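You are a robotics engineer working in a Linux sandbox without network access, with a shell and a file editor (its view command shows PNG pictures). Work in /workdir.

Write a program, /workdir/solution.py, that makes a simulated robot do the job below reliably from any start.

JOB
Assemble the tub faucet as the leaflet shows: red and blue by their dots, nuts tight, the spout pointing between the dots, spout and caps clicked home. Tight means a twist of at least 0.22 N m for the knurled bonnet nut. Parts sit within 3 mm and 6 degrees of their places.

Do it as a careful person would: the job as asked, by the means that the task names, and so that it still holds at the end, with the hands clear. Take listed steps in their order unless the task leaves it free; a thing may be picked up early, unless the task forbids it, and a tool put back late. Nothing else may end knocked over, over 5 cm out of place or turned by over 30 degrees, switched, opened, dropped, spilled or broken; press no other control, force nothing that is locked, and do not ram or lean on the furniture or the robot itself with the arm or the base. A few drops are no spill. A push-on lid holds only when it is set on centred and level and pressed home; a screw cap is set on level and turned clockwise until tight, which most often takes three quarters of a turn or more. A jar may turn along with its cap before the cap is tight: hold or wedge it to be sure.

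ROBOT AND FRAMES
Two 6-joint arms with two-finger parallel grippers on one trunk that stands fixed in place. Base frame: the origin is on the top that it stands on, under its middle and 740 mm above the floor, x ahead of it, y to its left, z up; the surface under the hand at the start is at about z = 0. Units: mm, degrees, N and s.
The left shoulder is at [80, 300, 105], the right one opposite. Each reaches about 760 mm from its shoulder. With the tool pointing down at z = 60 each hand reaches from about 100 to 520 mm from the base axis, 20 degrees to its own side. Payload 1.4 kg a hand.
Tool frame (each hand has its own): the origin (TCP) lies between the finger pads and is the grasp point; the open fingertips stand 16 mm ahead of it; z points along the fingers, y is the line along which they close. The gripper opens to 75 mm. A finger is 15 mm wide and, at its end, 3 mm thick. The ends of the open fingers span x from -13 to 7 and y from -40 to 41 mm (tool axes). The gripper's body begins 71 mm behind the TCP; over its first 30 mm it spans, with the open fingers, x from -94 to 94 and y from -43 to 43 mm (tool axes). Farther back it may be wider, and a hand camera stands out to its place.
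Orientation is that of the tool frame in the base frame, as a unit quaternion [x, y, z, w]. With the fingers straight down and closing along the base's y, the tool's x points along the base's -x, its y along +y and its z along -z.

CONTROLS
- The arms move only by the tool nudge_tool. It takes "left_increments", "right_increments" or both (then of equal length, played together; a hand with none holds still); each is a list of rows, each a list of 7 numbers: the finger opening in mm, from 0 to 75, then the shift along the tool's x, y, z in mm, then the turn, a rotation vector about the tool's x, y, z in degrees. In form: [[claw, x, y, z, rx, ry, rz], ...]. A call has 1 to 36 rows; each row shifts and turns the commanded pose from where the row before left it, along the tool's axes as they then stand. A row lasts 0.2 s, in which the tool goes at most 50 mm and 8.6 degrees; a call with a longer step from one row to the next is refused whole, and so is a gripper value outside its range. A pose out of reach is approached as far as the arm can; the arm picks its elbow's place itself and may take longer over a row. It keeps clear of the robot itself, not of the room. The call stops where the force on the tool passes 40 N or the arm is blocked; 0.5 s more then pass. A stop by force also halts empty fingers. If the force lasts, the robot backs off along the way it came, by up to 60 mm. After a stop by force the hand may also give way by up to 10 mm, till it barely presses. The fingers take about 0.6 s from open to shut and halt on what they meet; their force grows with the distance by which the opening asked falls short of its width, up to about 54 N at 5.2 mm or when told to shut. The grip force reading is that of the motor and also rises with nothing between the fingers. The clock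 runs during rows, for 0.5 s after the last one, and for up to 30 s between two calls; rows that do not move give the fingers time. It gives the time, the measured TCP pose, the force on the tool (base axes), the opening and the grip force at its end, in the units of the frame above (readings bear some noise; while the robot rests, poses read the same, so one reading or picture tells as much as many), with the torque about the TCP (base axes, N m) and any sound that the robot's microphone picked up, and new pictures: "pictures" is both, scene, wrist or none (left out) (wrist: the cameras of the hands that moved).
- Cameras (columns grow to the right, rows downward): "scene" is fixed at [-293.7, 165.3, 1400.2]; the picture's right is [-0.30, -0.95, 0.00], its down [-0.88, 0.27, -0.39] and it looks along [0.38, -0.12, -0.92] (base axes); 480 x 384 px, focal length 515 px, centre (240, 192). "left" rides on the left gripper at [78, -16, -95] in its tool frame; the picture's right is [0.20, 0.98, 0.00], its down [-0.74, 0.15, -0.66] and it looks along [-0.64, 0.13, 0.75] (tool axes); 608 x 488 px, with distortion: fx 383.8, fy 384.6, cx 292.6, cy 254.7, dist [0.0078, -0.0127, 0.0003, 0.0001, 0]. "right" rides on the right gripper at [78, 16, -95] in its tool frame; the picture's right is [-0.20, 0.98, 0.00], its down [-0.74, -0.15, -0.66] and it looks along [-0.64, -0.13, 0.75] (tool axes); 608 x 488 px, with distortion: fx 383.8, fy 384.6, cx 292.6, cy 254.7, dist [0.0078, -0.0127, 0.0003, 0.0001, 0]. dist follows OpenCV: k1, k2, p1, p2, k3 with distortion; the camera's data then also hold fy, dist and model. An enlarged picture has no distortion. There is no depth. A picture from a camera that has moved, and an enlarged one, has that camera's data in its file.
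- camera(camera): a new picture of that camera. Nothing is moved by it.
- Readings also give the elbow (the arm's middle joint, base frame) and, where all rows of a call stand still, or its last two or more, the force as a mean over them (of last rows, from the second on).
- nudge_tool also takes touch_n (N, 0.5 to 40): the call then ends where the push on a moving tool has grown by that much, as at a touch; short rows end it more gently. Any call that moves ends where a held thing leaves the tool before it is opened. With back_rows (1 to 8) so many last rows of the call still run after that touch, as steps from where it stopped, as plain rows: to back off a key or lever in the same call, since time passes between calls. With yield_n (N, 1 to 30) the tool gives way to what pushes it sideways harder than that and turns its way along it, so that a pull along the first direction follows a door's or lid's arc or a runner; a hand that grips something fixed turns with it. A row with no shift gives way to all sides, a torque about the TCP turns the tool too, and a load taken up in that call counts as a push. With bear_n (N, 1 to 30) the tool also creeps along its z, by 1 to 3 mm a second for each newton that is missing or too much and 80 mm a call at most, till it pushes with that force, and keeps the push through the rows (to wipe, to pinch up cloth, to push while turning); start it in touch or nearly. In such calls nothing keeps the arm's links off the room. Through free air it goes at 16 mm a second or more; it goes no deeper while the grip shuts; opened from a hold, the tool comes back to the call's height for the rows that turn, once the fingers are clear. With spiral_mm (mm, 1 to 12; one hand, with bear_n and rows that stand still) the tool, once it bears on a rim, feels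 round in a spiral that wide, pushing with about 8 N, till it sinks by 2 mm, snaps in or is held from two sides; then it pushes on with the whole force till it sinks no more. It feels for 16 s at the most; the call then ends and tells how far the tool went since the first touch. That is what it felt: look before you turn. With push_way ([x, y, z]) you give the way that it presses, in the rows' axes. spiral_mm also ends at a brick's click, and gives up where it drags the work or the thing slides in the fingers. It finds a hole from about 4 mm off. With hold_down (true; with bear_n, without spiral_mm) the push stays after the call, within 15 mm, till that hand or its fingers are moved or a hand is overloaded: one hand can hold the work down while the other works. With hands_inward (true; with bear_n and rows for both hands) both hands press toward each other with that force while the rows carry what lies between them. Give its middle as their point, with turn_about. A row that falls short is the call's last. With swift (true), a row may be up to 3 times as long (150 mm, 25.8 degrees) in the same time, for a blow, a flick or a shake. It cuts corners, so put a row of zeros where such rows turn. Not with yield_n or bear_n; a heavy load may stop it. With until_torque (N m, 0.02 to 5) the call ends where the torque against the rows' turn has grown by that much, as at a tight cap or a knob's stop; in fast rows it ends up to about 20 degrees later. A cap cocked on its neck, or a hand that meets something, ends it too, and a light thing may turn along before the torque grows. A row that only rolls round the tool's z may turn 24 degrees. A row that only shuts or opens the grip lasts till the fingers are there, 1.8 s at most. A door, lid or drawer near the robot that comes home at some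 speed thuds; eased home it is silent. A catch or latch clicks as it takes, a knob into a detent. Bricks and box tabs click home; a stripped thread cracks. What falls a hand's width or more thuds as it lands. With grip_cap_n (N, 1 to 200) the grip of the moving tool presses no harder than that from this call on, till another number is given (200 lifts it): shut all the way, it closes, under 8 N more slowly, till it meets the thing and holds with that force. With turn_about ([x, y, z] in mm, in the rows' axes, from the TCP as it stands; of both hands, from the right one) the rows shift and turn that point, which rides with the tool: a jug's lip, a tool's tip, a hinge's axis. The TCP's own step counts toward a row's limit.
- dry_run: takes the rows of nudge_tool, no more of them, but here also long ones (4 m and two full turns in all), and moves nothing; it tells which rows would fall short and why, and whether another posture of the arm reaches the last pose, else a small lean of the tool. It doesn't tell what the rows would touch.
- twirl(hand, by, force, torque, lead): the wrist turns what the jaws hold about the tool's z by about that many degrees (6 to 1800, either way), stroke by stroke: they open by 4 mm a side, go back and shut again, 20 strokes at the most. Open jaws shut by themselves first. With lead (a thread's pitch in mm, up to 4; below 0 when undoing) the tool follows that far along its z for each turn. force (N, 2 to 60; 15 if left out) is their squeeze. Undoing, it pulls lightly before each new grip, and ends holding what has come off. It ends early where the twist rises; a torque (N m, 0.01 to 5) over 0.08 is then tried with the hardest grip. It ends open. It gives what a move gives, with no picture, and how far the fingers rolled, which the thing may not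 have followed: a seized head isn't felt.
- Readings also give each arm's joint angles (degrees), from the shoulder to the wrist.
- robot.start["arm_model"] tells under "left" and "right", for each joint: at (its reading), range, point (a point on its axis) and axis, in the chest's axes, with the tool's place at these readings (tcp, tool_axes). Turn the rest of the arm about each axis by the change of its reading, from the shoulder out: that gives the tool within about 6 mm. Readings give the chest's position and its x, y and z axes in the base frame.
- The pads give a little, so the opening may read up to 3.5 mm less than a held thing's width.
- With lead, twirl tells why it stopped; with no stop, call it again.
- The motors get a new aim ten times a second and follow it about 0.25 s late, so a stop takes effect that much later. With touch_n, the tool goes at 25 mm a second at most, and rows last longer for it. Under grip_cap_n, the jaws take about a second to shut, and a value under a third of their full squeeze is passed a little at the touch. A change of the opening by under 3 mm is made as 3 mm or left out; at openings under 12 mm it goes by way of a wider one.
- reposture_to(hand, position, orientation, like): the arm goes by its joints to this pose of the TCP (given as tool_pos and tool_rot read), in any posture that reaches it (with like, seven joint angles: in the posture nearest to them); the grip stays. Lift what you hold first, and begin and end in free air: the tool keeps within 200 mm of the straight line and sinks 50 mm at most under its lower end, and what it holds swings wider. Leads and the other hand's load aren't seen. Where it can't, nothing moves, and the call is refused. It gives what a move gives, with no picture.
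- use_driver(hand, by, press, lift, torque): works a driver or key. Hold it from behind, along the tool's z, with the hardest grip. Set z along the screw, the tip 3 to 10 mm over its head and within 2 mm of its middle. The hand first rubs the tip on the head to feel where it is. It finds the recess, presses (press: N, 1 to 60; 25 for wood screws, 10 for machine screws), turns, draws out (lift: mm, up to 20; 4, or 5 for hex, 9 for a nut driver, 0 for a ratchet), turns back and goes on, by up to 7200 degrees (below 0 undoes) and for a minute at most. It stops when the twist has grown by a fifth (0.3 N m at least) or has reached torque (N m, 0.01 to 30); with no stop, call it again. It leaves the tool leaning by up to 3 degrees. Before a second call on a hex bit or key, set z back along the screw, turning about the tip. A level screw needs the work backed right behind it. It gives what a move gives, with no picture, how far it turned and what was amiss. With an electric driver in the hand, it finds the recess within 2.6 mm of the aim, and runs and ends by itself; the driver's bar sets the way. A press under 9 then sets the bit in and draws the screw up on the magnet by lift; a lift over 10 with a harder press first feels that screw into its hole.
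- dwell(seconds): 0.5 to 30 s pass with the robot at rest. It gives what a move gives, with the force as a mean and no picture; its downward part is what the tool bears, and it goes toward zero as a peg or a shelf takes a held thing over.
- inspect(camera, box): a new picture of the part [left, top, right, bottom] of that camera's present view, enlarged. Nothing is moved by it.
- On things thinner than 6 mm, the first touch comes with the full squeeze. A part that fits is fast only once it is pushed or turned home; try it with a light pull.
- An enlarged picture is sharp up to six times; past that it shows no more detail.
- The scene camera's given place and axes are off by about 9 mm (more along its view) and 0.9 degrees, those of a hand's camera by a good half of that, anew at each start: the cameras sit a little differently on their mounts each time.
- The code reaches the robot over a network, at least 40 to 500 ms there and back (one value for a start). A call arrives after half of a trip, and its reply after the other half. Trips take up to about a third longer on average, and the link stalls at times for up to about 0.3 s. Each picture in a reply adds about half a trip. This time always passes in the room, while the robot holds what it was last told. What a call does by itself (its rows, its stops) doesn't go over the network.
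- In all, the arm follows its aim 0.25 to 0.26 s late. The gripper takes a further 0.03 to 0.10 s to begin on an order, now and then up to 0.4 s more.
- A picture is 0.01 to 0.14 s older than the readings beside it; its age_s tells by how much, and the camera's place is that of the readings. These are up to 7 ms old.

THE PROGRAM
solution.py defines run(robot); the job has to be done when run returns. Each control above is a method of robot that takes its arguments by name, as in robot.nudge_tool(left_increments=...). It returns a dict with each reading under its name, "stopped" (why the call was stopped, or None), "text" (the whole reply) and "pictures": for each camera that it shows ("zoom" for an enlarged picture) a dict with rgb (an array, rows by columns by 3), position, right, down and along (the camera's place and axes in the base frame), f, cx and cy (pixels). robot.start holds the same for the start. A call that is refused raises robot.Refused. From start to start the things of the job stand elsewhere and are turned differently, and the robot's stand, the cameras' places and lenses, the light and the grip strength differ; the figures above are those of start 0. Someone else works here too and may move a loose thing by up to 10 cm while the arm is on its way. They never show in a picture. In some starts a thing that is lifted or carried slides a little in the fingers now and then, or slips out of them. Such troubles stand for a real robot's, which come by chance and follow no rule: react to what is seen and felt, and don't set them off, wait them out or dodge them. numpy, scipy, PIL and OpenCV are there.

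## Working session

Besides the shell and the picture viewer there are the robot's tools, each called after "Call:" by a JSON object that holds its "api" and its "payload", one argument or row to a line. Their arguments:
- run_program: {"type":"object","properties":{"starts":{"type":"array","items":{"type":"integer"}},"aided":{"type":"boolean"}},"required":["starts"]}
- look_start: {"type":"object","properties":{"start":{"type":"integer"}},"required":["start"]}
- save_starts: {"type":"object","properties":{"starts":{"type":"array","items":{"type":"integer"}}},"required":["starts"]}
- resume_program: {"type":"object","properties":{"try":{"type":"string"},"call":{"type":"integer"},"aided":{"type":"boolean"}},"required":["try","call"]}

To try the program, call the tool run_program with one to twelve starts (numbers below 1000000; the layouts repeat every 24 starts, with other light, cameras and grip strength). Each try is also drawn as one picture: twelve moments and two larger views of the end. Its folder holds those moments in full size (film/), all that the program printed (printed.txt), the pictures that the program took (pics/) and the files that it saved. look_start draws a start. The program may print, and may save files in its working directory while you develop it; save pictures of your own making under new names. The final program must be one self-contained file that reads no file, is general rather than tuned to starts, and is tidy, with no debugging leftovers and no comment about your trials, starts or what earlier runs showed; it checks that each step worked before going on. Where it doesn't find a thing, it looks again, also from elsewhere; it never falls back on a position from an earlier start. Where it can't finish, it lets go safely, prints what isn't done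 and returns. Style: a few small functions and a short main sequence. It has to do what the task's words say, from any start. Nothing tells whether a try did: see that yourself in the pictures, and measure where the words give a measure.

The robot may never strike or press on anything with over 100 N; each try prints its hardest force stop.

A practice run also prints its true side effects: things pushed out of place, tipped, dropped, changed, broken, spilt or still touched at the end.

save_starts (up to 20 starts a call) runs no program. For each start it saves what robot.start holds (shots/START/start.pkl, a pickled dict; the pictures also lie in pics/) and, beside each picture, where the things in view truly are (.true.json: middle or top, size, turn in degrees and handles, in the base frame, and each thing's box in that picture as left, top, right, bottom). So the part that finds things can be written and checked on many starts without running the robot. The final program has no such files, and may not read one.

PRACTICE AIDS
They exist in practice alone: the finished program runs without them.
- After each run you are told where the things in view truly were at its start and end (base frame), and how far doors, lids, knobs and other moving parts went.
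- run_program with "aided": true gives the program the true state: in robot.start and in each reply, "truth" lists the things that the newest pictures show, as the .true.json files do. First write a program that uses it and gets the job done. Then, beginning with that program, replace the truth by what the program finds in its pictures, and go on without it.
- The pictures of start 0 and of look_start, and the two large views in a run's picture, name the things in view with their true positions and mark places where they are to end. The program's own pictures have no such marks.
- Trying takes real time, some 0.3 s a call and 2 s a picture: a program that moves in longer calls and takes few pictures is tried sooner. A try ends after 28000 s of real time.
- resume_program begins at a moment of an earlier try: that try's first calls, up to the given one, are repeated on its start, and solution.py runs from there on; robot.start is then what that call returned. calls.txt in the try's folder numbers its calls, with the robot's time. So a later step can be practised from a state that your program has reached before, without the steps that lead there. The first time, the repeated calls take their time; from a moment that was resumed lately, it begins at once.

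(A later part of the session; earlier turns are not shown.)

```bash
cd /workdir && cat src/35_find.py src/40_room.py
```

```text
# ---------------------------------------------------------------- finding the things

CELL = 3.0
TABLE = np.stack(np.meshgrid(np.arange(-30, 900, CELL), np.arange(-810, 810, CELL), indexing="ij"), -1)
HUES = ("green", "red", "blue", "warm", "grey", "dark")
CHROME = ("grey", "dark", "warm")
# For each round part: its radius, its height, the height at which it is looked for, and its hues.
KINDS = {"cartridge": (11, 81, 18, ()), "nut": (20, 22, 18, ("warm",)), "cover": (26, 41, 39, CHROME),
         "knob": (22.5, 36, 18, ("grey",)), "cap": (9, 14, 9, ()), "flange": (27, 11, 9, CHROME),
         "button": (8.5, 17, 9, ("dark",))}
BOARDS = {"plate": (360, 110, DECK), "holder": (190, 175, BOARD)}
LEAFLET = (420, 60, 310)


class Thing:
    """A thing of the job. Its pose is that of the middle of its underside, and None while it is held or lost."""

    def __init__(self, kind, colour=None):
        self.kind, self.colour, self.shape = kind, colour, SHAPES[kind]
        self.name = f"{colour} {kind}" if colour else kind
        self.pose, self.hold, self.last, self.rated = None, None, None, 0.0
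        self.mounted, self.clicked, self.turned = False, False, 0.0
        if kind in KINDS:
            self.radius, self.height, self.level, hues_of_kind = KINDS[kind]
            self.hues = hues_of_kind or (colour,)

    def lose(self, pose):
        self.pose, self.mounted, self.last = None, False, middle(pose) * [1, 1, 0]


def middle(pose):
    return apply(pose, (0, 0, 10))


def around(place, reach):
    return norm(TABLE - place[:2], axis=-1) < reach


def best(entries):
    return max(entries, key=lambda entry: entry[0])


def tints(rgb):
    """Redness, blueness and brightness, as logarithms."""
    logs = np.log(np.asarray(rgb, np.float32) + 6)
    return logs - logs[..., 1:2] * np.float32([1, 0, 1])


def table_tint(views):
    """The commonest colour at the table's height."""
    spots = np.insert(TABLE[40:200:6, 100:440:6], 2, 0.0, -1)
    seen = np.vstack([tints(view.sample(pixels)[view.shows(pixels)]) for view in views for pixels in [view.project(spots)]])
    tint = np.median(seen, 0)
    for reach in (0.3, 0.15, 0.08):
        tint = np.median(seen[norm((seen - tint)[:, ::2], axis=1) < reach], 0)
    return tint


def hues(view):
    """For each pixel, the number of its hue, counted from 1; 0 where the hand is."""
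    red, bright, blue = np.moveaxis(tints(cv2.GaussianBlur(view.rgb, (0, 0), 0.7)) - view.arm.tint, -1, 0)
    tests = [~view.room, (red > 0.75) & (blue > -0.25), (blue > 0.55) & (red < 0.15), (blue < -0.22) | (red - blue > 0.22),
             (red + blue > 0.16) & (bright < -0.45), red + blue > 0.16]
    return np.select(tests, [0, 2, 3, 4, 6, 5], 1).astype(np.uint8)


def hue_shares(views, height):
    """For each cell of a level plane, the share of the views that see each hue there."""
    votes = np.zeros((len(HUES) + 1,) + TABLE.shape[:2], np.float32)
    for view in views:
        cells = np.array([[0, CELL, TABLE[0, 0, 0]], [CELL, 0, TABLE[0, 0, 1]], [0, 0, height], [0, 0, 1]])
        warp = view.lens @ (inv(view.pose) @ cells)[:3]
        seen = cv2.warpPerspective(view.hues, warp, TABLE.shape[1::-1], flags=cv2.INTER_NEAREST | cv2.WARP_INVERSE_MAP)
        depth = warp[2, 0] * np.arange(TABLE.shape[1]) + warp[2, 1] * np.arange(TABLE.shape[0])[:, None] + warp[2, 2]
        weight = (depth > 50) * (300 / np.maximum(depth, 200)) ** 2
        for hue in range(1, len(votes)):
            votes[hue] += weight * (seen == hue)
    return dict(zip(HUES, votes[1:] / (votes.sum(0) + 0.05)))


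def nearest_views(views, place, count=7):
    showing = [view for view in views if view.shows(view.project(place))]
    return sorted(showing, key=lambda view: norm(view.eye - place))[:count]


def hue_match(thing, pose, views):
    """The share of the part's surface that has the right hue in the views."""
    shape, right, seen = thing.shape[::3], 0, 3
    if thing.hues == CHROME:
        shape = shape[shape[:, 2] > thing.height - 4]
    allowed = np.tile(np.isin(("hand",) + HUES, thing.hues), (len(shape), 1))
    if thing.kind == "cartridge":
        allowed[shape[:, 2] > 26] = np.isin(("hand",) + HUES, "warm")
    for view in views:
        pixels = view.project(apply(pose, shape[:, :3]))
        facing = (unit(apply(inv(pose), view.eye) - shape[:, :3]) * shape[:, 9:12]).sum(1) > 0.3
        shown = np.flatnonzero(facing & view.shows(pixels))
        column, row = pixels[shown].round().astype(int).T
        right, seen = right + allowed[shown, view.hues[row, column]].sum(), seen + len(shown)
    return right / seen


def peaks(score, count, least):
    spots = np.argwhere((score == ndimage.maximum_filter(score, 9)) & (score > least))
    return sorted(map(tuple, spots), key=lambda spot: -score[spot])[:count]


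def contrast(inner, outer, inside, outside):
    """How much of one map lies inside a stencil, times how much of another lies around it."""
    means = [cv2.filter2D(share, -1, np.float32(area / area.sum())) for share, area in ((inner, inside), (outer, outside))]
    return means[0] * means[1]


def stencil(reach):
    steps = np.arange(-int(reach / CELL), int(reach / CELL) + 1) * CELL
    return np.stack(np.meshgrid(steps, steps, indexing="ij"), -1)


def lying(thing, place, heading):
    """The pose of a part on its side, with the middle of its thick end at this place."""
    return shift((*place[:2], thing.radius)) @ spin(2, heading) @ spin(1, 90) @ shift((0, 0, -min(thing.height, 25) / 2))


def settle(thing, pose, views, reaches=(6.0, 4.0, 2.5, 1.5, 1.0)):
    """Fits a thing that rests on the table; returns how well it fits the better half of the views, and its pose."""
    turns, ratings = thing.kind not in KINDS or pose[2, 2] < 0.5, []
    pose, _ = fit(thing.shape, pose, views, (6, 6, 0.8, 0, 0, 4 * turns), reaches, shift(middle(pose)))
    for view in views:
        seen, agreement = fit(thing.shape, pose, [view], (1.5, 1.5, 0, 0, 0, 0), (2.5, 1.5, 1.0), view.pose)
        ratings.append(rating(agreement) * (hue_match(thing, seen, [view]) if thing.kind in KINDS else 1))
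    return np.mean(sorted(ratings + [0.0])[(len(ratings) + 1) // 2:]), pose


def sightings(thing, shares, views, allowed):
    """The places where a round part may be, each as (how well it fits, pose)."""
    share = sum(shares[hue] for hue in thing.hues)
    far = norm(stencil(thing.radius + 14), axis=-1)
    score = contrast(share, shares["green"] + 0.3 * (1 - share), far < thing.radius - 2, far > thing.radius + 3)
    found = []
    for spot in peaks(score * allowed, 7, 0.2):
        poses, near = [shift((*TABLE[spot], 0))], nearest_views(views, np.r_[TABLE[spot], thing.level])
        if thing.kind == "cartridge":
            sideways = [lying(thing, TABLE[spot], heading) for heading in range(0, 360, 8)]
            poses.append(max(sideways, key=lambda pose: hue_match(thing, pose, near[:4])))
        found += [settle(thing, pose, near) for pose in poses]
    return found


def find_board(thing, views, allowed):
    """The pose of the plate or of the spout's holder: a warm rectangle with the table around it."""
    size, found = BOARDS[thing.kind], []
    cells, shares = stencil(norm(size[:2]) / 2 + 20), hue_shares(views, size[2])
    warm = shares["warm"] * allowed
    for heading in range(0, 180, 5):
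        beyond = (abs(cells @ spin(2, heading)[:2, :2]) - np.array(size[:2]) / 2).max(-1)
        score = contrast(warm, 1 - 0.7 * warm - 0.3 * shares["grey"], beyond < 0, abs(beyond - 10) < 8)
        found.append((score.max(), heading, TABLE[np.unravel_index(score.argmax(), score.shape)]))
    _, heading, place = best(found)
    near = nearest_views(views, np.r_[place, 30], 10)
    poses = [shift((*place, 0)) @ spin(2, heading + turn) for turn in range(0, 360, 180 if thing.kind == "plate" else 90)]
    return best([settle(thing, pose, near, (12, 9, 6, 4, 2.5, 1.5, 1.0)) for pose in poses])


def dot_redness(plate, views):
    """How much redder than blue the plate's two dots are."""
    redness = []
    for dot in apply(plate, [(x, DOTS, DECK) for x in (-VALVE, VALVE)]):
        seen = np.array([tints(view.sample(view.project([[dot]])))[0, 0] - view.arm.tint for view in nearest_views(views, dot)])
        redness.append(np.median(seen[:, 0] - seen[:, 2]) if len(seen) else 0.0)
    return redness


def table_top(views):
    """The cells that lie on the table."""
    patches = ndimage.label(hue_shares(views, 0)["green"] > 0.6)[0]
    cells = np.argwhere(np.bincount(patches[patches > 0])[patches] > 3000)
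    return cv2.fillConvexPoly(np.zeros(TABLE.shape[:2], np.uint8), cv2.convexHull(cells[:, ::-1].astype(np.int32)), 1) > 0


def leaflet_pose(spots):
    """The foot of the leaflet's face and how wide it may be, from the plane that most raised spots lie in."""
    high = spots[spots[:, 2] > DECK + 15]
    a, b, c = high[np.random.default_rng(0).integers(len(high), size=(3, 300))]
    normals = unit(np.cross(b - a, c - a) + 1e-9)
    sheet = high[max(abs(((high - a[:, None]) * normals[:, None]).sum(-1)) < 4, key=np.sum)]
    normal = np.linalg.svd(sheet - sheet.mean(0), full_matrices=False)[2][2]
    normal *= np.sign(normal[2])
    face = shift(sheet.mean(0)) @ spin(2, np.degrees(np.arctan2(normal[0], -normal[1]))) @ spin(0, -np.degrees(np.arcsin(normal[2])))
    first, last = np.sort(apply(inv(face), sheet)[:, 0])[[2, -3]]
    return face @ shift(((first + last) / 2, 0, -face[2, 3] / face[2, 2])), max(2 * LEAFLET[0] - (last - first), LEAFLET[0])
# ---------------------------------------------------------------- the room that the arms move in


def block(pose, size, radius=0.0):
    """A box that stands on a pose, with its sides padded by a radius."""
    return inv(pose @ shift((0, 0, size[2] / 2))), np.array(size) / 2, radius


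def drum(pose, radius, height):
    return block(pose, (0, 0, height), radius)


def on_arch(bend):
    return shift((0, -68.7, 34.3)) @ spin(0, bend) @ shift((0, 69.2, 0))


def spout_solids(pose):
    ribbon = [block(pose @ on_arch(bend) @ shift((0, 0, -16)), (38, 19 - bend / 19, 32)) for bend in range(15, 150, 24)]
    return ribbon + [drum(pose, 20, 37), drum(pose @ shift((*PIN, 105)), 3, 16)]


def solids(thing):
    pose = thing.pose
    if thing.kind == "plate":
        valves = [drum(pose @ shift((x, 0, 0)), 15.6, RIM) for x in (-VALVE, VALVE)]
        return valves + [block(pose, BOARDS["plate"]), drum(pose @ shift((*POST, 0)), 10, POST_TOP)]
    if thing.kind == "holder":
        return [block(pose, BOARDS["holder"]), block(pose @ shift((0, -70, 0)), (56, 34, 87)), drum(pose @ shift(SEAT), 10, 28)]
    if thing.kind == "spout":
        return spout_solids(pose)
    if thing.kind == "cartridge":
        return [drum(pose, 11, 25), drum(pose, 4, 81)]
    return [drum(pose, thing.radius, thing.height)]


FOOTINGS = [drum(np.eye(4), 50, 900)] + [part for base in BASE.values() for part in
                                         (drum(shift(base), 45, 150), block(shift(base), (74, 204, 10)))]
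# Balls round the arm: the link that carries each, its place there and its radius.
LIMBS = ((2, (0, 0, -130), 42), (2, (0, 0, 0), 50), (3, (0, 0, -190), 45), (3, (0, 0, -125), 42), (3, (0, 0, -60), 42),
         (3, (0, 0, 0), 48), (4, (0, 0, 0), 40), (4, (-60, 0, 0), 40))
HOUSING = np.array([(-44, 0, -95, 32), (-44, 0, -130, 32), (0, 0, -120, 16), (40, 0, -120, 16), (85, 0, -103, 30)], float)


def hand_balls(opening):
    """Points on the fingers and balls round the gripper and its camera, as rows of a place and a radius."""
    points = [(x, y, -64, 4) for x in np.linspace(-90, 3, 5) for y in np.linspace(-40, 40, 5)]
    for z, rear in ((16, -3), (8, -8), (-2, -14), (-14, -25), (-28, -40), (-40, -66), (-52, -94)):
        across = np.linspace(rear, 7, int((7 - rear) / 22) + 2)
        points += [(x, side * (opening / 2 + y), z, 0) for x in across for side in (-1, 1) for y in (0, 9.5 - 0.41 * z)]
    return np.vstack([points, HOUSING])


def distance(solid, points):
    frame, half, radius = solid
    x, y, z = np.moveaxis(abs(apply(frame, points)) - half, -1, 0)
    flat = np.hypot(np.maximum(x, 0), np.maximum(y, 0)) + np.minimum(np.maximum(x, y), 0) - radius
    return np.hypot(np.maximum(flat, 0), np.maximum(z, 0)) + np.minimum(np.maximum(flat, z), 0)


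def arm_balls(arm, q, balls):
    """Where the balls of the hand, then those of the arm, are in these postures; their radii; the upper arm."""
    frames = [arm.footing @ frame for frame in chain(arm.hand, q + arm.offsets + FLEX * gravity_torque(arm.hand, q))]
    limbs = [apply(frames[link], [place]) for link, place, _ in LIMBS]
    radii = np.r_[balls[:, 3], [radius for _, _, radius in LIMBS]]
    return np.concatenate([apply(frames[6], balls[:, :3])] + limbs, -2), radii, drum(frames[2] @ shift((0, 0, -264)), 42, 264)


def clearance(arm, q, balls, blocks, most=30.0, floor=0.0):
    """How far the arm keeps off the table, the blocks and itself in each of these postures."""
    points, radii, upper_arm = arm_balls(arm, q, balls)
    gaps = np.minimum(points[..., 2] - floor, most + radii)
    gaps[:, :len(balls)] = np.minimum(gaps[:, :len(balls)], distance(upper_arm, points[:, :len(balls)]))
    low, high = points.min(0) - radii[:, None] - most, points.max(0) + radii[:, None] + most
    for solid in blocks:
        near = distance(solid, (low + high) / 2) < norm(high - low, axis=1) / 2
        if near.any():
            gaps[:, near] = np.minimum(gaps[:, near], distance(solid, points[:, near]))
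    return (gaps - radii).min(1)


def arm_blocks(arm):
    points, radii, _ = arm_balls(arm, arm.q, np.array([(-35, 0, -30, 55), (-44, 0, -85, 70), (70, 0, -108, 45)], float))
    return [drum(shift(point - radius * UP), radius + 10, 2 * radius) for point, radius in zip(points, radii)]


def stopovers(arm, ends):
    """Postures that may serve on a way between two others: above and behind both ends, and at random between them."""
    poses = arm.pose_at(ends)
    nodes = [arm.joints_for(lifted) for rise in (30, 60, 100) for lifted in
             (shift(rise * UP) @ poses, poses @ shift(-rise * UP), shift(rise * UP) @ poses @ spin(1, -rise / 4))]
    nodes += [ends + np.array(way) * rise for rise in (8, 18, 32) for way in ((0, -1, 0, 0, 0, 0), (0, -1, 0.7, 0, 0, 0))]
    dice = np.random.default_rng(int(abs(ends).sum() * 1000))
    between = ends[0] + dice.uniform(-0.2, 1.2, (150, 1)) * (ends[1] - ends[0]) + [0, -16, -3, -4, 0, 0]
    nodes = np.vstack(nodes + [between + dice.normal(size=(150, 6)) * [14, 12, 14, 14, 10, 25]])
    return nodes[(slack(nodes) > 0) & (nodes[:, 2] < max(130, *ends[:, 2]))]


def shortest(nodes, passable):
    """The shortest chain of passable legs from the first node to the second, or None."""
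    lengths, checked = norm((nodes[:, None] - nodes) * [1, 1, 1, 0.5, 0.4, 0.2], axis=2) + 12, set()
    for _ in range(300):
        far, before = dijkstra(lengths, indices=0, return_predecessors=True)
        if np.isinf(far[1]):
            return None
        legs = [(before[1], 1)]
        while legs[0][0]:
            legs.insert(0, (before[legs[0][0]], legs[0][0]))
        for leg in legs:
            if leg not in checked and not passable(*nodes[list(leg)]):
                lengths[leg] = lengths[leg[::-1]] = 0
                break
            checked.add(leg)
        else:
            return [nodes[end] for _, end in legs]


def route(arm, goal, balls, blocks):
    """Postures by way of which the arm gets to a goal; it keeps the further off things the further it is from both ends."""
    ends = np.array([arm.q, goal])
    room, places = clearance(arm, ends, balls, blocks) - 2.5, forward(arm.hand, ends)[:, :3, 3]

    def free(q):
        away = norm(forward(arm.hand, q)[:, None, :3, 3] - places, axis=2)
        gaps = clearance(arm, q, balls, blocks, floor=np.clip(2 * growth * (away.min(1, keepdims=True) - 70), 0, 60))
        return gaps > np.minimum((room + growth * np.maximum(away - grace, 0)).min(1), margin)

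    def passable(start, end):
        return free(np.linspace(start, end, 3 * arm.count(start, end) + 4)).all()

    for margin, growth, grace in ((24, 0.25, 0), (20, 0.25, 55), (10, 0.1, 90)):
        if passable(*ends):
            return [goal]
        nodes = stopovers(arm, ends)
        way = shortest(np.vstack([ends, nodes[free(nodes)][:60]]), passable)
        if way:
            return way
    raise Trouble(f"the {arm.hand} arm finds no free way")
```

```bash
cd /workdir && cat src/45_plan.py src/50_moves.py src/60_hands.py
```

```text
# ---------------------------------------------------------------- choosing arm and grip

# For each loose part: its width in the fingers, the height at which it is held, and how far that lies from their tips.
HOLDS = {"cartridge": (8, 44, 6), "nut": (39, 13, 8), "cover": (50, 22, 8), "knob": (44, 19, 11), "cap": (17, 6.5, 4),
         "flange": (53, 6, 4), "button": (16, 8, 5), "spout": (38, 0, 11)}
LEANS = np.array([0, 8, 16, 24, 32, 42, 52, 60, 68, 76, 88, -10, -20, -32, -45, -58, -74, -88.0])
HEADINGS = spin(2, np.arange(0, 360, 12.0))
SPOTS = np.array(list(itertools.product(range(130, 520, 20), range(-440, 441, 20), [0.0])))


def gap_for(thing):
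    return min(75.0, HOLDS[thing.kind][0] + 24.0)


def rise_over(thing):
    """How far the hand rises with a part that it has taken."""
    return {"cartridge": 60.0, "spout": 38.0}.get(thing.kind, 50.0)


def is_lying(thing):
    return thing.kind == "cartridge" and thing.pose is not None and thing.pose[2, 2] < 0.5


def grips(thing):
    """The ways to hold a part as tool poses in its frame, and their costs; within a row only the heading differs."""
    width, height, tips = HOLDS[thing.kind]
    costs = (LEANS / 20) ** 2
    if thing.kind == "spout":
        places = np.array([shift(on_arch(bend)[:3, 3]) @ spin(2, side) for bend in (12, 25, 40, 55, 70, 90, 110, 130) for side in (90, 270)])
        poses = (places[:, None] @ spin(1, 180 - LEANS) @ shift((0, 0, tips - 16))).reshape(-1, 4, 4)
        balls = hand_balls(width + 8)
        gaps = [distance(solid, apply(poses, balls[:, :3])) - balls[:, 3] for solid in spout_solids(np.eye(4))]
        free = np.min(gaps, (0, 2)) > 2.5
        return poses[free, None], np.tile(costs, len(places))[free]
    leaning = spin(1, 180 - LEANS) @ shift((-2, 0, tips - 16))
    if thing.kind == "cartridge":
        rows = [(z, k) for z in (35, height, 58, 73) for k in range(len(LEANS)) if z == height or abs(LEANS[k]) > 40]
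        return np.array([HEADINGS @ shift(z * UP) @ leaning[k] for z, k in rows]), np.array([costs[k] + abs(z - height) / 10 for z, k in rows])
    lowest = 2 + tips * np.cos(np.radians(LEANS)) + 5 * np.sin(np.radians(abs(LEANS)))
    return HEADINGS @ (shift(np.maximum(height, lowest)[:, None] * UP) @ leaning)[:, None], costs * (1 + 3 * (lowest > height + 1.5))


def leverage(thing, poses):
    """What it costs to push a part home with these grips; the spout tips if it is pushed far from its post."""
    ahead = -apply(poses, [(0, 0, 5)])[..., 0, 1] * (thing.kind == "spout")
    return np.where(ahead < 55, (ahead / 14) ** 2, np.inf)


def slant_for(thing, pose):
    """Round parts on the table are approached along the tool, all else from straight above."""
    return float(thing.kind != "spout" and pose[2, 3] < 30)


def backed_off(poses, rise, slant):
    """Tool poses that are raised, and with a slant also drawn back from where the tool points."""
    return shift(rise * (UP - slant * poses[..., :3, 2] * [1, 1, 0])) @ poses


def crowding(arm, q):
    """What it costs to have the gripper near the trunk or an arm's foot, where the robot may refuse to go."""
    housing, palm = np.moveaxis(apply(forward(arm.hand, q), [(-44, 0, -100), (-20, 0, -70)]), 1, 0)
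    feet = np.min([norm(housing - base - 40 * UP, axis=1) for base in BASE.values()], 0)
    return (np.maximum(190 - feet, 0) + np.maximum(135 - norm(palm - 60 * UP, axis=1), 0)) / 3


def effort(arm, poses, rise, opening, blocks, slant=0.0):
    """What it costs the arm to come down to each pose from this far above; infinite where it can't."""
    q = arm.joints_for(np.array([backed_off(poses.reshape(-1, 4, 4), up, slant) for up in (0, 8, (8 + rise) / 2, rise)]))
    room, costs = slack(q).min(0), np.full(q.shape[1], np.inf)
    can = room > 0.5
    for barred in arm.barred:
        can &= abs((q - barred) * [1, 1, 1, 1, 1, 0.4]).max(-1).min(0) > 6
    if can.any():
        gaps = clearance(arm, q[:, can].reshape(-1, 6), hand_balls(opening), blocks, 14.0).reshape(4, -1)
        gap = np.minimum(gaps[0] + 8, gaps[1:].min(0))
        strain = np.maximum(45 - q[0, can, 2], 0) / 8 + np.maximum(q[0, can, 2] - 130, 0) / 4 + (q[0, can, 5] / 110) ** 2
        costs[can] = np.maximum(10 - gap, 0) ** 2 / 3 + np.maximum(8 - room[can], 0) ** 2 / 8 + strain + crowding(arm, q[0, can])
        costs[np.flatnonzero(can)[(gaps[0] < 0.3) | (gap < 1.5)]] = np.inf
    return costs.reshape(poses.shape[:-2])


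def rests(bench, thing, goal):
    """Where a part can be set down and taken anew: bare places for a round one, its post at any heading for the spout."""
    blocks = bench.blocks(thing)
    if thing.kind == "spout":
        poses, arch = goal @ HEADINGS, thing.shape[thing.shape[:, 2] > 45, :3][::20]
        return poses[np.min([distance(solid, apply(poses, arch)) for solid in blocks], (0, 2)) > 12]
    gap = np.min([distance(solid, SPOTS + z * UP) for solid in bench.blocks() for z in (5, 60)], 0)
    inland = ndimage.binary_erosion(bench.table, iterations=20)[tuple(((SPOTS[:, :2] - TABLE[0, 0]) // CELL).astype(int).T)]
    reaches = np.array([norm(SPOTS - base, axis=1) for base in BASE.values()])
    chosen = []
    for far, count in ((reaches.max(0) - 420, 6), (abs(reaches[0] - 290), 8), (abs(reaches[1] - 290), 10)):
        for k in np.argsort(np.maximum(far, 0) + 3 * np.maximum(85 - gap, 0)):
            if gap[k] > 45 and inland[k] and len(chosen) < count and all(norm(SPOTS[k] - spot) > 50 for spot in chosen):
                chosen.append(SPOTS[k])
    on_side = [lying(thing, spot, heading) for spot in chosen[6:] for heading in range(0, 360, 45)] if is_lying(thing) else []
    return np.reshape([shift(spot) for spot in chosen] + on_side, (-1, 4, 4))


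def choices(bench, thing, goal, rise):
    """The ways to bring a part to a goal, cheapest first: their cost, the arm, its grip, and a rest on the way or None."""
    (poses, costs), others = grips(thing), bench.blocks(thing)

    def efforts(pose, lift, blocks):
        return np.array([effort(arm, pose @ poses, lift, gap_for(thing), blocks, slant_for(thing, pose)) for arm in bench.arms])

    taking = efforts(thing.pose, rise_over(thing), bench.blocks()) + costs[:, None]
    last = efforts(goal, rise, others).min(2) + leverage(thing, poses[:, 0])
    after, via = last, np.full(last.shape, None)
    if (taking.min(2) + last).min() > 12:
        for rest in rests(bench, thing, goal):
            there = efforts(rest, rise_over(thing), others).min(2)
            relayed = there + (there + costs + last).min() + 7
            for cell in zip(*np.nonzero(relayed < after)):
                via[cell] = rest
            after = np.minimum(after, relayed)
    total = taking + after[..., None]
    cells = zip(*np.unravel_index(np.argsort(total, None)[:np.isfinite(total).sum()], total.shape))
    return [(total[hand, row, k], bench.arms[hand], poses[row, k], via[hand, row]) for hand, row, k in cells]
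# ---------------------------------------------------------------- moving soft joints with friction

FRICTION = np.array([0.52, 0.47, 0.42, 1.0, 1.2, 0.92])  # degrees by which a moving joint trails its aim
LOADED = np.array([0.0, 0.135, 0.13, 0.55, 0.3, 0.0])  # and more for each N m that it bears
SAG = np.array([0.0, 0.022, 0.045, -0.08, 0.0, 0.0])  # degrees by which it hangs below its aim for each N m
STIFFNESS = np.radians([80, 80, 80, 10, 10, 10])  # N m for each degree
SPOUT_WEIGHT = 2.8
SUBSETS = np.array(list(itertools.product((0, 1), repeat=6)))


def drag(arm, q, way):
    """By how much the aim must lead the joints if they are to move this way."""
    load, carried = gravity_torque(arm.hand, q), 0.0
    if arm.held and arm.held.kind == "spout":
        carried = gravity_torque(arm.hand, q, [(6, SPOUT_WEIGHT, apply(arm.held.hold, (0, -48, 65)))])
    return way * (FRICTION + LOADED * abs(load + carried)) - SAG * load - carried / STIFFNESS


def follow(arm, path, **options):
    steps = np.diff(np.vstack([arm.q, path]), axis=0)
    way = np.clip(steps / 0.02, -1, 1) * (abs(path - arm.q).max(0) > 0.1)
    aims = path + drag(arm, path, way)
    play({arm: arm.through(aims) + [aims[-1]]}, **options)


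def ease(arm, aim, rows=3):
    rows = max(rows, arm.count(arm.aim, aim))
    play({arm: list(np.linspace(arm.aim, aim, rows + 1)[1:]) + [aim]})


def glide(arm, pose, pace=6.0):
    """Moves the TCP along a straight line, by about so many millimetres in a row and slower at the end."""
    start = arm.tcp()
    step = step_between(start, pose)
    shares = np.linspace(0, 1, int(max(norm(step[:3]), 3 * norm(step[3:])) / pace) + 4)[1:]
    path = arm.joints_for(np.array([start @ twist(step * share) for share in 1 - (1 - shares) ** 1.4]))
    if slack(path).min() < -22:
        raise Trouble(f"a place is out of the {arm.hand} arm's reach")
    follow(arm, path)


def creep(arm, pose, point, height=1.0):
    """Takes one small step that brings a point of the tool to where this pose puts it; False if none would help.

    Each joint that moves adds an error of its own, so the fewest and finest joints that will do are chosen."""
    now = arm.tcp()
    weights = np.array([2.0, 2.0, 1 / height, 60, 60, 30])
    miss = np.r_[apply(pose, point) - apply(now, point), Rotation.from_matrix(pose[:3, :3] @ now[:3, :3].T).as_rotvec()] * weights
    slopes = np.radians(jacobian(arm.hand, arm.q, apply(now, point))) * weights[:, None]
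    steps = np.linalg.pinv(slopes * SUBSETS[:, None], 1e-6) @ miss * SUBSETS
    rest = arm.q + drag(arm, arm.q, 0)
    lead, wanted = arm.aim - rest, arm.q + drag(arm, arm.q, np.sign(steps)) - rest
    ready = lead * np.sign(steps) > 0.7 * abs(wanted)
    errors = SUBSETS * (np.where(ready, 0.11, 0.17) + 0.1 * abs(steps)) * norm(slopes, axis=0)
    best = (norm(miss - steps @ slopes.T, axis=1) ** 2 + norm(errors, axis=1) ** 2 + 0.3 * SUBSETS.sum(1)).argmin()
    if best:
        ease(arm, np.where(SUBSETS[best], rest + steps[best] + np.where(ready[best], lead, 0.88 * wanted[best]), arm.aim))
    return best > 0


def trim(arm, pose, point, height=1.0, steps=6):
    for _ in range(steps):
        if not creep(arm, pose, point, height):
            break


def bear(arm, pose, point, push):
    """Aims beyond a pose, so that the tool gives this push (N) at a point once it is there."""
    q = arm.joints_for(pose)
    torque = push / 1000 @ jacobian(arm.hand, q, apply(pose, point))[:3]
    ease(arm, q + torque / STIFFNESS + drag(arm, q, np.clip((q - arm.q) / 0.2, -1, 1)), 6)


def relax(arm):
    ease(arm, arm.q + drag(arm, arm.q, 0))


def grip(arm, opening, **options):
    arm.opening = opening
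    play({arm: [arm.aim] * 3}, **options)


def travel(arm, goal, blocks):
    """Takes the hand and its load through free air to a posture."""
    if slack(goal) < -2:
        raise Trouble(f"a place is out of the {arm.hand} arm's reach")
    balls = hand_balls(max(arm.opening, arm.width))
    if arm.held:
        points = apply(arm.held.hold, arm.held.shape[::len(arm.held.shape) // 60, :3])
        balls = np.vstack([balls, np.insert(points, 3, 0.0, 1)])
    path = [arm.q]
    for end in route(arm, goal, balls, blocks + arm_blocks(arm.other)):
        shares = np.linspace(0, np.pi, int(1.7 * arm.count(path[-1], end)) + 4)[1:, None]
        path += list(path[-1] + (end - path[-1]) * (1 - np.cos(shares)) / 2)
    follow(arm, np.array(path[1:]))
    if abs(arm.q - goal).max() > 2.0:
        arm.resync(goal)
# ---------------------------------------------------------------- the bench, and looking at it

PARKED = np.array([-32.0, -32, 92, 75, 0, 0])
OUTLOOKS = np.array([spin(2, side) @ spin(1, 180 - slope) @ spin(2, roll) @ shift(-far * UP) @ spin(0, -10)
                     for side in range(0, 360, 20) for slope in (12, 25, 38, 52) for roll in range(0, 360, 30)
                     for far in (230, 290, 370, 470)])


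class Bench:
    """What is known of the table, and the two arms that work on it."""

    def __init__(self, robot):
        self.robot, self.arms = robot, [Arm(robot, hand) for hand in BASE]
        self.arms[0].other, self.arms[1].other = self.arms[::-1]
        self.calibration = Calibration(self.arms)
        self.things = [Thing(kind, colour) for kind in ("cartridge", "nut", "cover", "knob", "cap") for colour in ("red", "blue")]
        self.things += [Thing(kind) for kind in ("flange", "spout", "button", "holder", "plate")]
        self.parts, (self.spout, _, self.holder, self.plate) = self.things[:-2], self.things[-4:]
        self.fixed, self.table, self.valves, self.eyes, self.doubt = list(FOOTINGS), None, {}, [np.zeros(3)], False

    def loose(self):
        return [thing for thing in self.parts if thing.kind in KINDS and not thing.mounted]

    def blocks(self, *without):
        return self.fixed + [solid for thing in self.things if thing not in without and thing.pose is not None
                             for solid in solids(thing)]

    def bare(self, *without):
        """The cells of the table on which nothing is known to stand."""
        cells, feet = np.insert(TABLE, 2, 8.0, -1), [drum(shift(place), 95, 20) for place in (*BASE.values(), (0, 0, 0))]
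        return self.table & (np.min([distance(solid, cells) for solid in self.blocks(*without) + feet], 0) > 0)


def park(bench, arm):
    posture = PARKED * MIRROR[arm.hand]
    if abs(arm.q - posture).max() > 4:
        travel(arm, posture, bench.blocks())


def go(bench, arm, pose):
    park(bench, arm.other)
    travel(arm, arm.joints_for(pose), bench.blocks())


def look(arm):
    view = arm.view(arm.robot.camera(camera=arm.hand)["pictures"][arm.hand])
    view.hues = hues(view)
    return view


def looks_from(bench, arm, poses):
    """Pictures from those of these tool poses that the arm gets to."""
    views = []
    for pose in poses:
        try:
            go(bench, arm, pose)
            views.append(look(arm))
        except Trouble as trouble:
            print("a look is left out:", trouble)
    return views


def look_at(bench, place, count, far=230.0):
    """Pictures of a place from about this far, and from sides from which it has not been seen yet."""
    eyes, blocks = shift(place) @ OUTLOOKS, bench.blocks()
    lines = np.linspace(place, eyes[:, :3, 3], 9)[2:]
    costs = abs(norm(eyes[:, :3, 3] - place, axis=1) - far) / 50 + 4 * (1 + eyes[:, 2, 2])
    costs[np.min([distance(solid, lines) for solid in bench.fixed], (0, 1)) < 10] = np.inf
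    options = []
    for arm in bench.arms:
        poses = eyes @ inv(arm.mount)
        high = np.flatnonzero((apply(poses, [(0, 0, 16), (-94, 0, -55)])[..., 2].min(1) > 125) & np.isfinite(costs))
        totals = costs[high] + effort(arm, shift(-15 * UP) @ poses[high], 15, arm.opening, blocks)
        options.append((-totals.min(initial=np.inf), arm, high, totals))
    (_, arm, high, totals), chosen = best(options), []
    while len(chosen) < count and np.isfinite(totals).any():
        apart = norm(eyes[high, None, :3, 3] - np.array(bench.eyes), axis=2).min(1)
        chosen.append(high[(totals + 6 * np.exp(-apart / 80)).argmin()])
        bench.eyes.append(eyes[chosen[-1], :3, 3])
    return looks_from(bench, arm, eyes[chosen] @ inv(arm.mount))


def study_plate(bench, arm, count=5):
    """Pictures of the plate from postures like those of the work, which differ as much as they can."""
    places = shift(apply(bench.plate.pose, [(x, 0, z) for x in (-VALVE, 0, VALVE) for z in (115, 150)]))
    poses = (places[:, None, None] @ HEADINGS[::2, None] @ spin(1, [190, 175, 160, 140])).reshape(-1, 4, 4)
    poses = poses[effort(arm, poses, 10, arm.opening, bench.blocks()) < 2.5]
    postures, chosen = arm.joints_for(poses) * [1, 1, 1, 1, 1, 0.4], [0]
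    while len(poses) and len(chosen) <= count:
        chosen.append(norm(postures[:, None] - postures[chosen], axis=2).min(1).argmax())
    return looks_from(bench, arm, poses[sorted(set(chosen[1:]), key=lambda k: postures[k, 5])])
```

```bash
cd /workdir && cat src/65_search.py src/67_carry.py
```

```text
# ---------------------------------------------------------------- looking for things


def assign(bench, things, views, within=True):
    """Gives each of these round parts its own place, so that they fit the views best on the whole."""
    shares = {level: hue_shares(views, level) for level in {thing.level for thing in things}}
    allowed, places, seen, options = bench.bare(*things) & within, [], {}, {}
    for row, thing in enumerate(things):
        if (thing.kind, thing.hues) not in seen:
            seen[thing.kind, thing.hues] = sightings(thing, shares[thing.level], views, allowed)
        for rated, pose in seen[thing.kind, thing.hues]:
            column = next((k for k, place in enumerate(places) if norm(place - middle(pose)) < 28), len(places))
            places[column:column + 1] = [middle(pose)]
            options[row, column] = best([(rated, pose), options.get((row, column), (0.0, None))])
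    worth = np.full((len(things), len(places) + len(things)), 0.08)
    for cell, (rated, _) in options.items():
        worth[cell] = max(rated, 0.08)
    for thing, cell in zip(things, zip(*linear_sum_assignment(np.sqrt(worth), maximize=True))):
        thing.rated, thing.pose = options[cell] if worth[cell] > 0.08 else (0.0, None)


def find_spout(bench, views, within=True):
    holder, spout = bench.holder, bench.spout
    holder.rated, holder.pose = find_board(holder, views, bench.bare(holder, spout, *bench.loose()) & within)
    seat = holder.pose @ shift(SEAT)
    near = nearest_views(views, apply(seat, (0, -60, 80)), 5)
    spout.rated, spout.pose = best([settle(spout, seat @ spin(2, turn), near, (3, 2, 1.5, 1)) for turn in (0, -4, 4)])


def find_all(bench, views):
    bench.plate.rated, bench.plate.pose = find_board(bench.plate, views, bench.bare(*bench.things))
    redness = dot_redness(bench.plate.pose, views)
    bench.valves = dict(zip(("red", "blue") if redness[0] > redness[1] else ("blue", "red"), (-VALVE, VALVE)))
    find_spout(bench, views)
    assign(bench, bench.loose(), views)


def take_stock(bench, views, spots):
    for arm in bench.arms:
        arm.tint = table_tint([view for view in views if view.arm is arm])
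    for view in views:
        view.hues = hues(view)
    bench.table = table_top(views)
    if (spots[:, 2] > DECK + 15).sum() > 25:
        foot, width = leaflet_pose(spots)
        bench.fixed.append(block(foot @ shift((0, LEAFLET[1] / 2, 0)), (width,) + LEAFLET[1:]))
    find_all(bench, views)


def look_closer(bench):
    """Close pictures of the holder, the plate and all doubtful parts; till then the spout may be anywhere on its holder."""
    bench.fixed.append(drum(bench.holder.pose, 105, 140))
    views = look_at(bench, bench.holder.pose[:3, 3] + 95 * UP, 3, 290)
    for arm in bench.arms:
        views += study_plate(bench, arm)
    doubtful = [middle(thing.pose) for thing in bench.loose() if 0 < thing.rated < 0.25]
    for place in sorted(doubtful, key=lambda place: place[1]):
        if sum(norm(view.eye - place) < 330 for view in nearest_views(views, place)) < 2:
            views += look_at(bench, place, 2)
    bench.fixed.pop()
    return views


def find_things(bench):
    views = survey(bench.arms)
    take_stock(bench, views, bench.calibration.begin(views))
    for view in look_closer(bench):
        bench.calibration.add(view)
    bench.calibration.solve((0.4, 0.2, 0.12, 0.08))
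    find_all(bench, bench.calibration.views)
    if any(thing.pose is None for thing in bench.loose()):
        assign(bench, bench.loose(), bench.calibration.views + sweep(bench))


def find_plate_again(bench):
    """Looks whether the plate has been moved, with all that is on it."""
    plate, on_it = bench.plate, [thing for thing in bench.parts if thing.mounted and thing.pose is not None]
    views = look_at(bench, apply(plate.pose, (0, 0, DECK)), 3, 370)
    kept = settle(plate, plate.pose, views)
    rated, pose = best([kept, find_board(plate, views, bench.bare(plate, *on_it) & around(middle(plate.pose), 320))])
    pose = pose @ spin(2, 180 * (pose[:3, 0] @ plate.pose[:3, 0] < 0))
    if rated > 0.25 and norm(step_between(plate.pose, pose)) > 3:
        for thing in on_it + [plate]:
            thing.pose = pose @ inv(plate.pose) @ thing.pose
    bench.doubt = False


def sweep(bench):
    """Close pictures of the whole table."""
    places = [(x, y, 0) for y in (-500, -250, 0, 250, 500) for x in (130, 380, 630)]
    return [view for place in places if (bench.bare() & around(np.array(place), 60)).any()
            for view in look_at(bench, np.array(place), 2, 300)]


def search(bench, thing):
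    """Looks for a part that is not where it was: first near there, then all over the table."""
    views = []
    for reach in (130, 260) if thing.last is not None else ():
        views += look_at(bench, thing.last, 3, 180 + reach)
        if thing is bench.spout:
            find_spout(bench, views, around(thing.last, reach + 150))
        else:
            assign(bench, [thing], views, around(thing.last, reach))
        if thing.rated > 0.15:
            return
    if thing is not bench.spout:
        assign(bench, bench.loose(), views + sweep(bench))
    if thing.pose is None:
        raise Trouble(f"the {thing.name} is not to be found")
# ---------------------------------------------------------------- taking and setting down


def see_hold(arm, view):
    """Measures how the part lies in the fingers, where it may have slid or turned."""
    thing, found = arm.held, []
    shape, tilts = (thing.shape[thing.shape[:, 2] > 45], (0,)) if thing.kind == "spout" else (thing.shape, (0, -10, 10))
    view.room = hand_mask(view, 3, loaded=False)
    for drop, tilt in itertools.product((0, 5, 10, 15), tilts):
        guess = shift(-drop * UP) @ view.tcp @ spin(1, tilt) @ thing.hold
        if thing.kind == "spout":
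            pose, agreement = fit(shape, guess, [view], (1, 0.5, 1, 0.3, 0.7, 0.3), (2.5, 1.5, 1, 0.7), view.tcp)
        else:
            pose, agreement = fit(shape, guess, [view], (2.5, 1.5, 2.5, 1, 3, 1), (4, 2.5, 1.5, 1, 0.7), view.tcp)
        found.append((rating(agreement) + 0.07 * (drop == tilt == 0), inv(view.tcp) @ pose))
    thing.rated, hold = best(found)
    thing.hold = hold if thing.rated > (0.45 if thing.kind == "spout" else 0.2) else thing.hold
    view.load = apply(thing.hold, thing.shape[:, :3])
    view.room = hand_mask(view, 3)
    return view


def check_hold(arm):
    thing = arm.held
    if abs(arm.width - HOLDS[thing.kind][0]) > 4.5:
        thing.lose(arm.tcp() @ thing.hold)
        arm.held = None
        raise Trouble(f"the {thing.name} is not in the fingers")


def confirm(bench, thing, view):
    """Fits a part anew from close by; it is lost if it is not seen there, or better seen beside."""
    rated, pose = settle(thing, thing.pose, [view])
    rivals = []
    if thing.kind in KINDS and not thing.mounted:
        rivals = sightings(thing, hue_shares([view], thing.level), [view], bench.bare(thing) & around(middle(pose), 45))
    if rated < max([0.08] + [other for other, place in rivals if norm(middle(place) - middle(pose)) > 6]):
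        thing.lose(thing.pose)
        raise Trouble(f"the {thing.name} is no longer where it was")
    thing.pose = pose


def choose(bench, thing, goal):
    """The arm and the grip to take a part with, and where to set it down on its way to the goal, if at all."""
    for _, arm, way, rest in choices(bench, thing, goal, rise_to(thing))[:200]:
        park(bench, arm.other)
        pose = thing.pose @ way
        if arm.reaches(backed_off(pose, rise_over(thing), slant_for(thing, thing.pose)), pose):
            return arm, way, rest
    raise Trouble(f"no hand gets hold of the {thing.name}")


def take(bench, arm, thing, way):
    """Shuts the fingers on a part with this grip."""
    slant = slant_for(thing, thing.pose)
    arm.opening = gap_for(thing)
    go(bench, arm, backed_off(thing.pose @ way, rise_over(thing), slant))
    confirm(bench, thing, look(arm))
    glide(arm, backed_off(thing.pose @ way, 2, slant))
    trim(arm, thing.pose @ way, (2, 0, 10), 0.6)
    grip(arm, 0.0)
    thing.hold, thing.pose, arm.held = inv(arm.tcp()) @ thing.pose, None, thing
    check_hold(arm)


def lift(arm):
    glide(arm, backed_off(arm.tcp(), rise_over(arm.held), slant_for(arm.held, arm.tcp() @ arm.held.hold)), 8)
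    check_hold(arm)


def best_seat(bench, arm, goals, rise):
    """Of the held part's poses at these goals, the cost and the pose that suit the arm best."""
    thing, goals = arm.held, np.reshape(goals, (-1, 1, 4, 4))
    seats = (goals @ (HEADINGS[:1] if thing.kind == "spout" else HEADINGS)).reshape(-1, 4, 4)
    costs = effort(arm, seats @ inv(thing.hold), rise, gap_for(thing), bench.blocks(), slant_for(thing, seats[0]))
    return costs.min(), seats[costs.argmin()]


def let_go(arm, pose):
    thing = arm.held
    relax(arm)
    grip(arm, gap_for(thing))
    thing.pose, arm.held = pose, None
    glide(arm, backed_off(arm.tcp(), 25, slant_for(thing, pose)))


def set_down(bench, arm, rest):
    """Puts the held part on this rest if the arm gets there, else on another one."""
    thing = arm.held
    cost, seat = best_seat(bench, arm, rest, rise_over(thing)) if rest is not None else (np.inf, None)
    if np.isinf(cost):
        cost, seat = best_seat(bench, arm, rests(bench, thing, goal_of(bench, thing)), rise_over(thing))
    if np.isinf(cost):
        raise Trouble(f"there is no place to set the {thing.name} down")
    if thing is bench.spout:
        seat = thread(bench, arm, seat)
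        glide(arm, shift(4.5 * UP) @ seat @ inv(thing.hold), 4)
        return let_go(arm, seat @ shift(1.5 * UP) @ spin(0, 4))
    go(bench, arm, backed_off(seat @ inv(thing.hold), rise_over(thing), 1.0))
    see_hold(arm, look(arm))
    glide(arm, backed_off(seat @ inv(thing.hold), 12, 0.0))
    glide(arm, backed_off(seat @ inv(thing.hold), -1, 0.0))
    let_go(arm, shift((middle(arm.tcp() @ thing.hold) - middle(seat)) * [1, 1, 0]) @ seat)


def fetch(bench, thing, goal):
    """Gets a part into a hand that can bring it to its goal; returns that arm and the part's pose there."""
    for _ in range(4):
        arm, rest = next((arm for arm in bench.arms if arm.held), None), None
        if arm is None:
            if thing.pose is None:
                search(bench, thing)
            arm, way, rest = choose(bench, thing, goal)
            take(bench, arm, thing, way)
            lift(arm)
        see_hold(arm, look(arm))
        cost, seat = best_seat(bench, arm, goal, rise_to(thing))
        if rest is None and np.isfinite(cost):
            return arm, seat
        set_down(bench, arm, rest)
    raise Trouble(f"no hand can bring the {thing.name} to its place")
```

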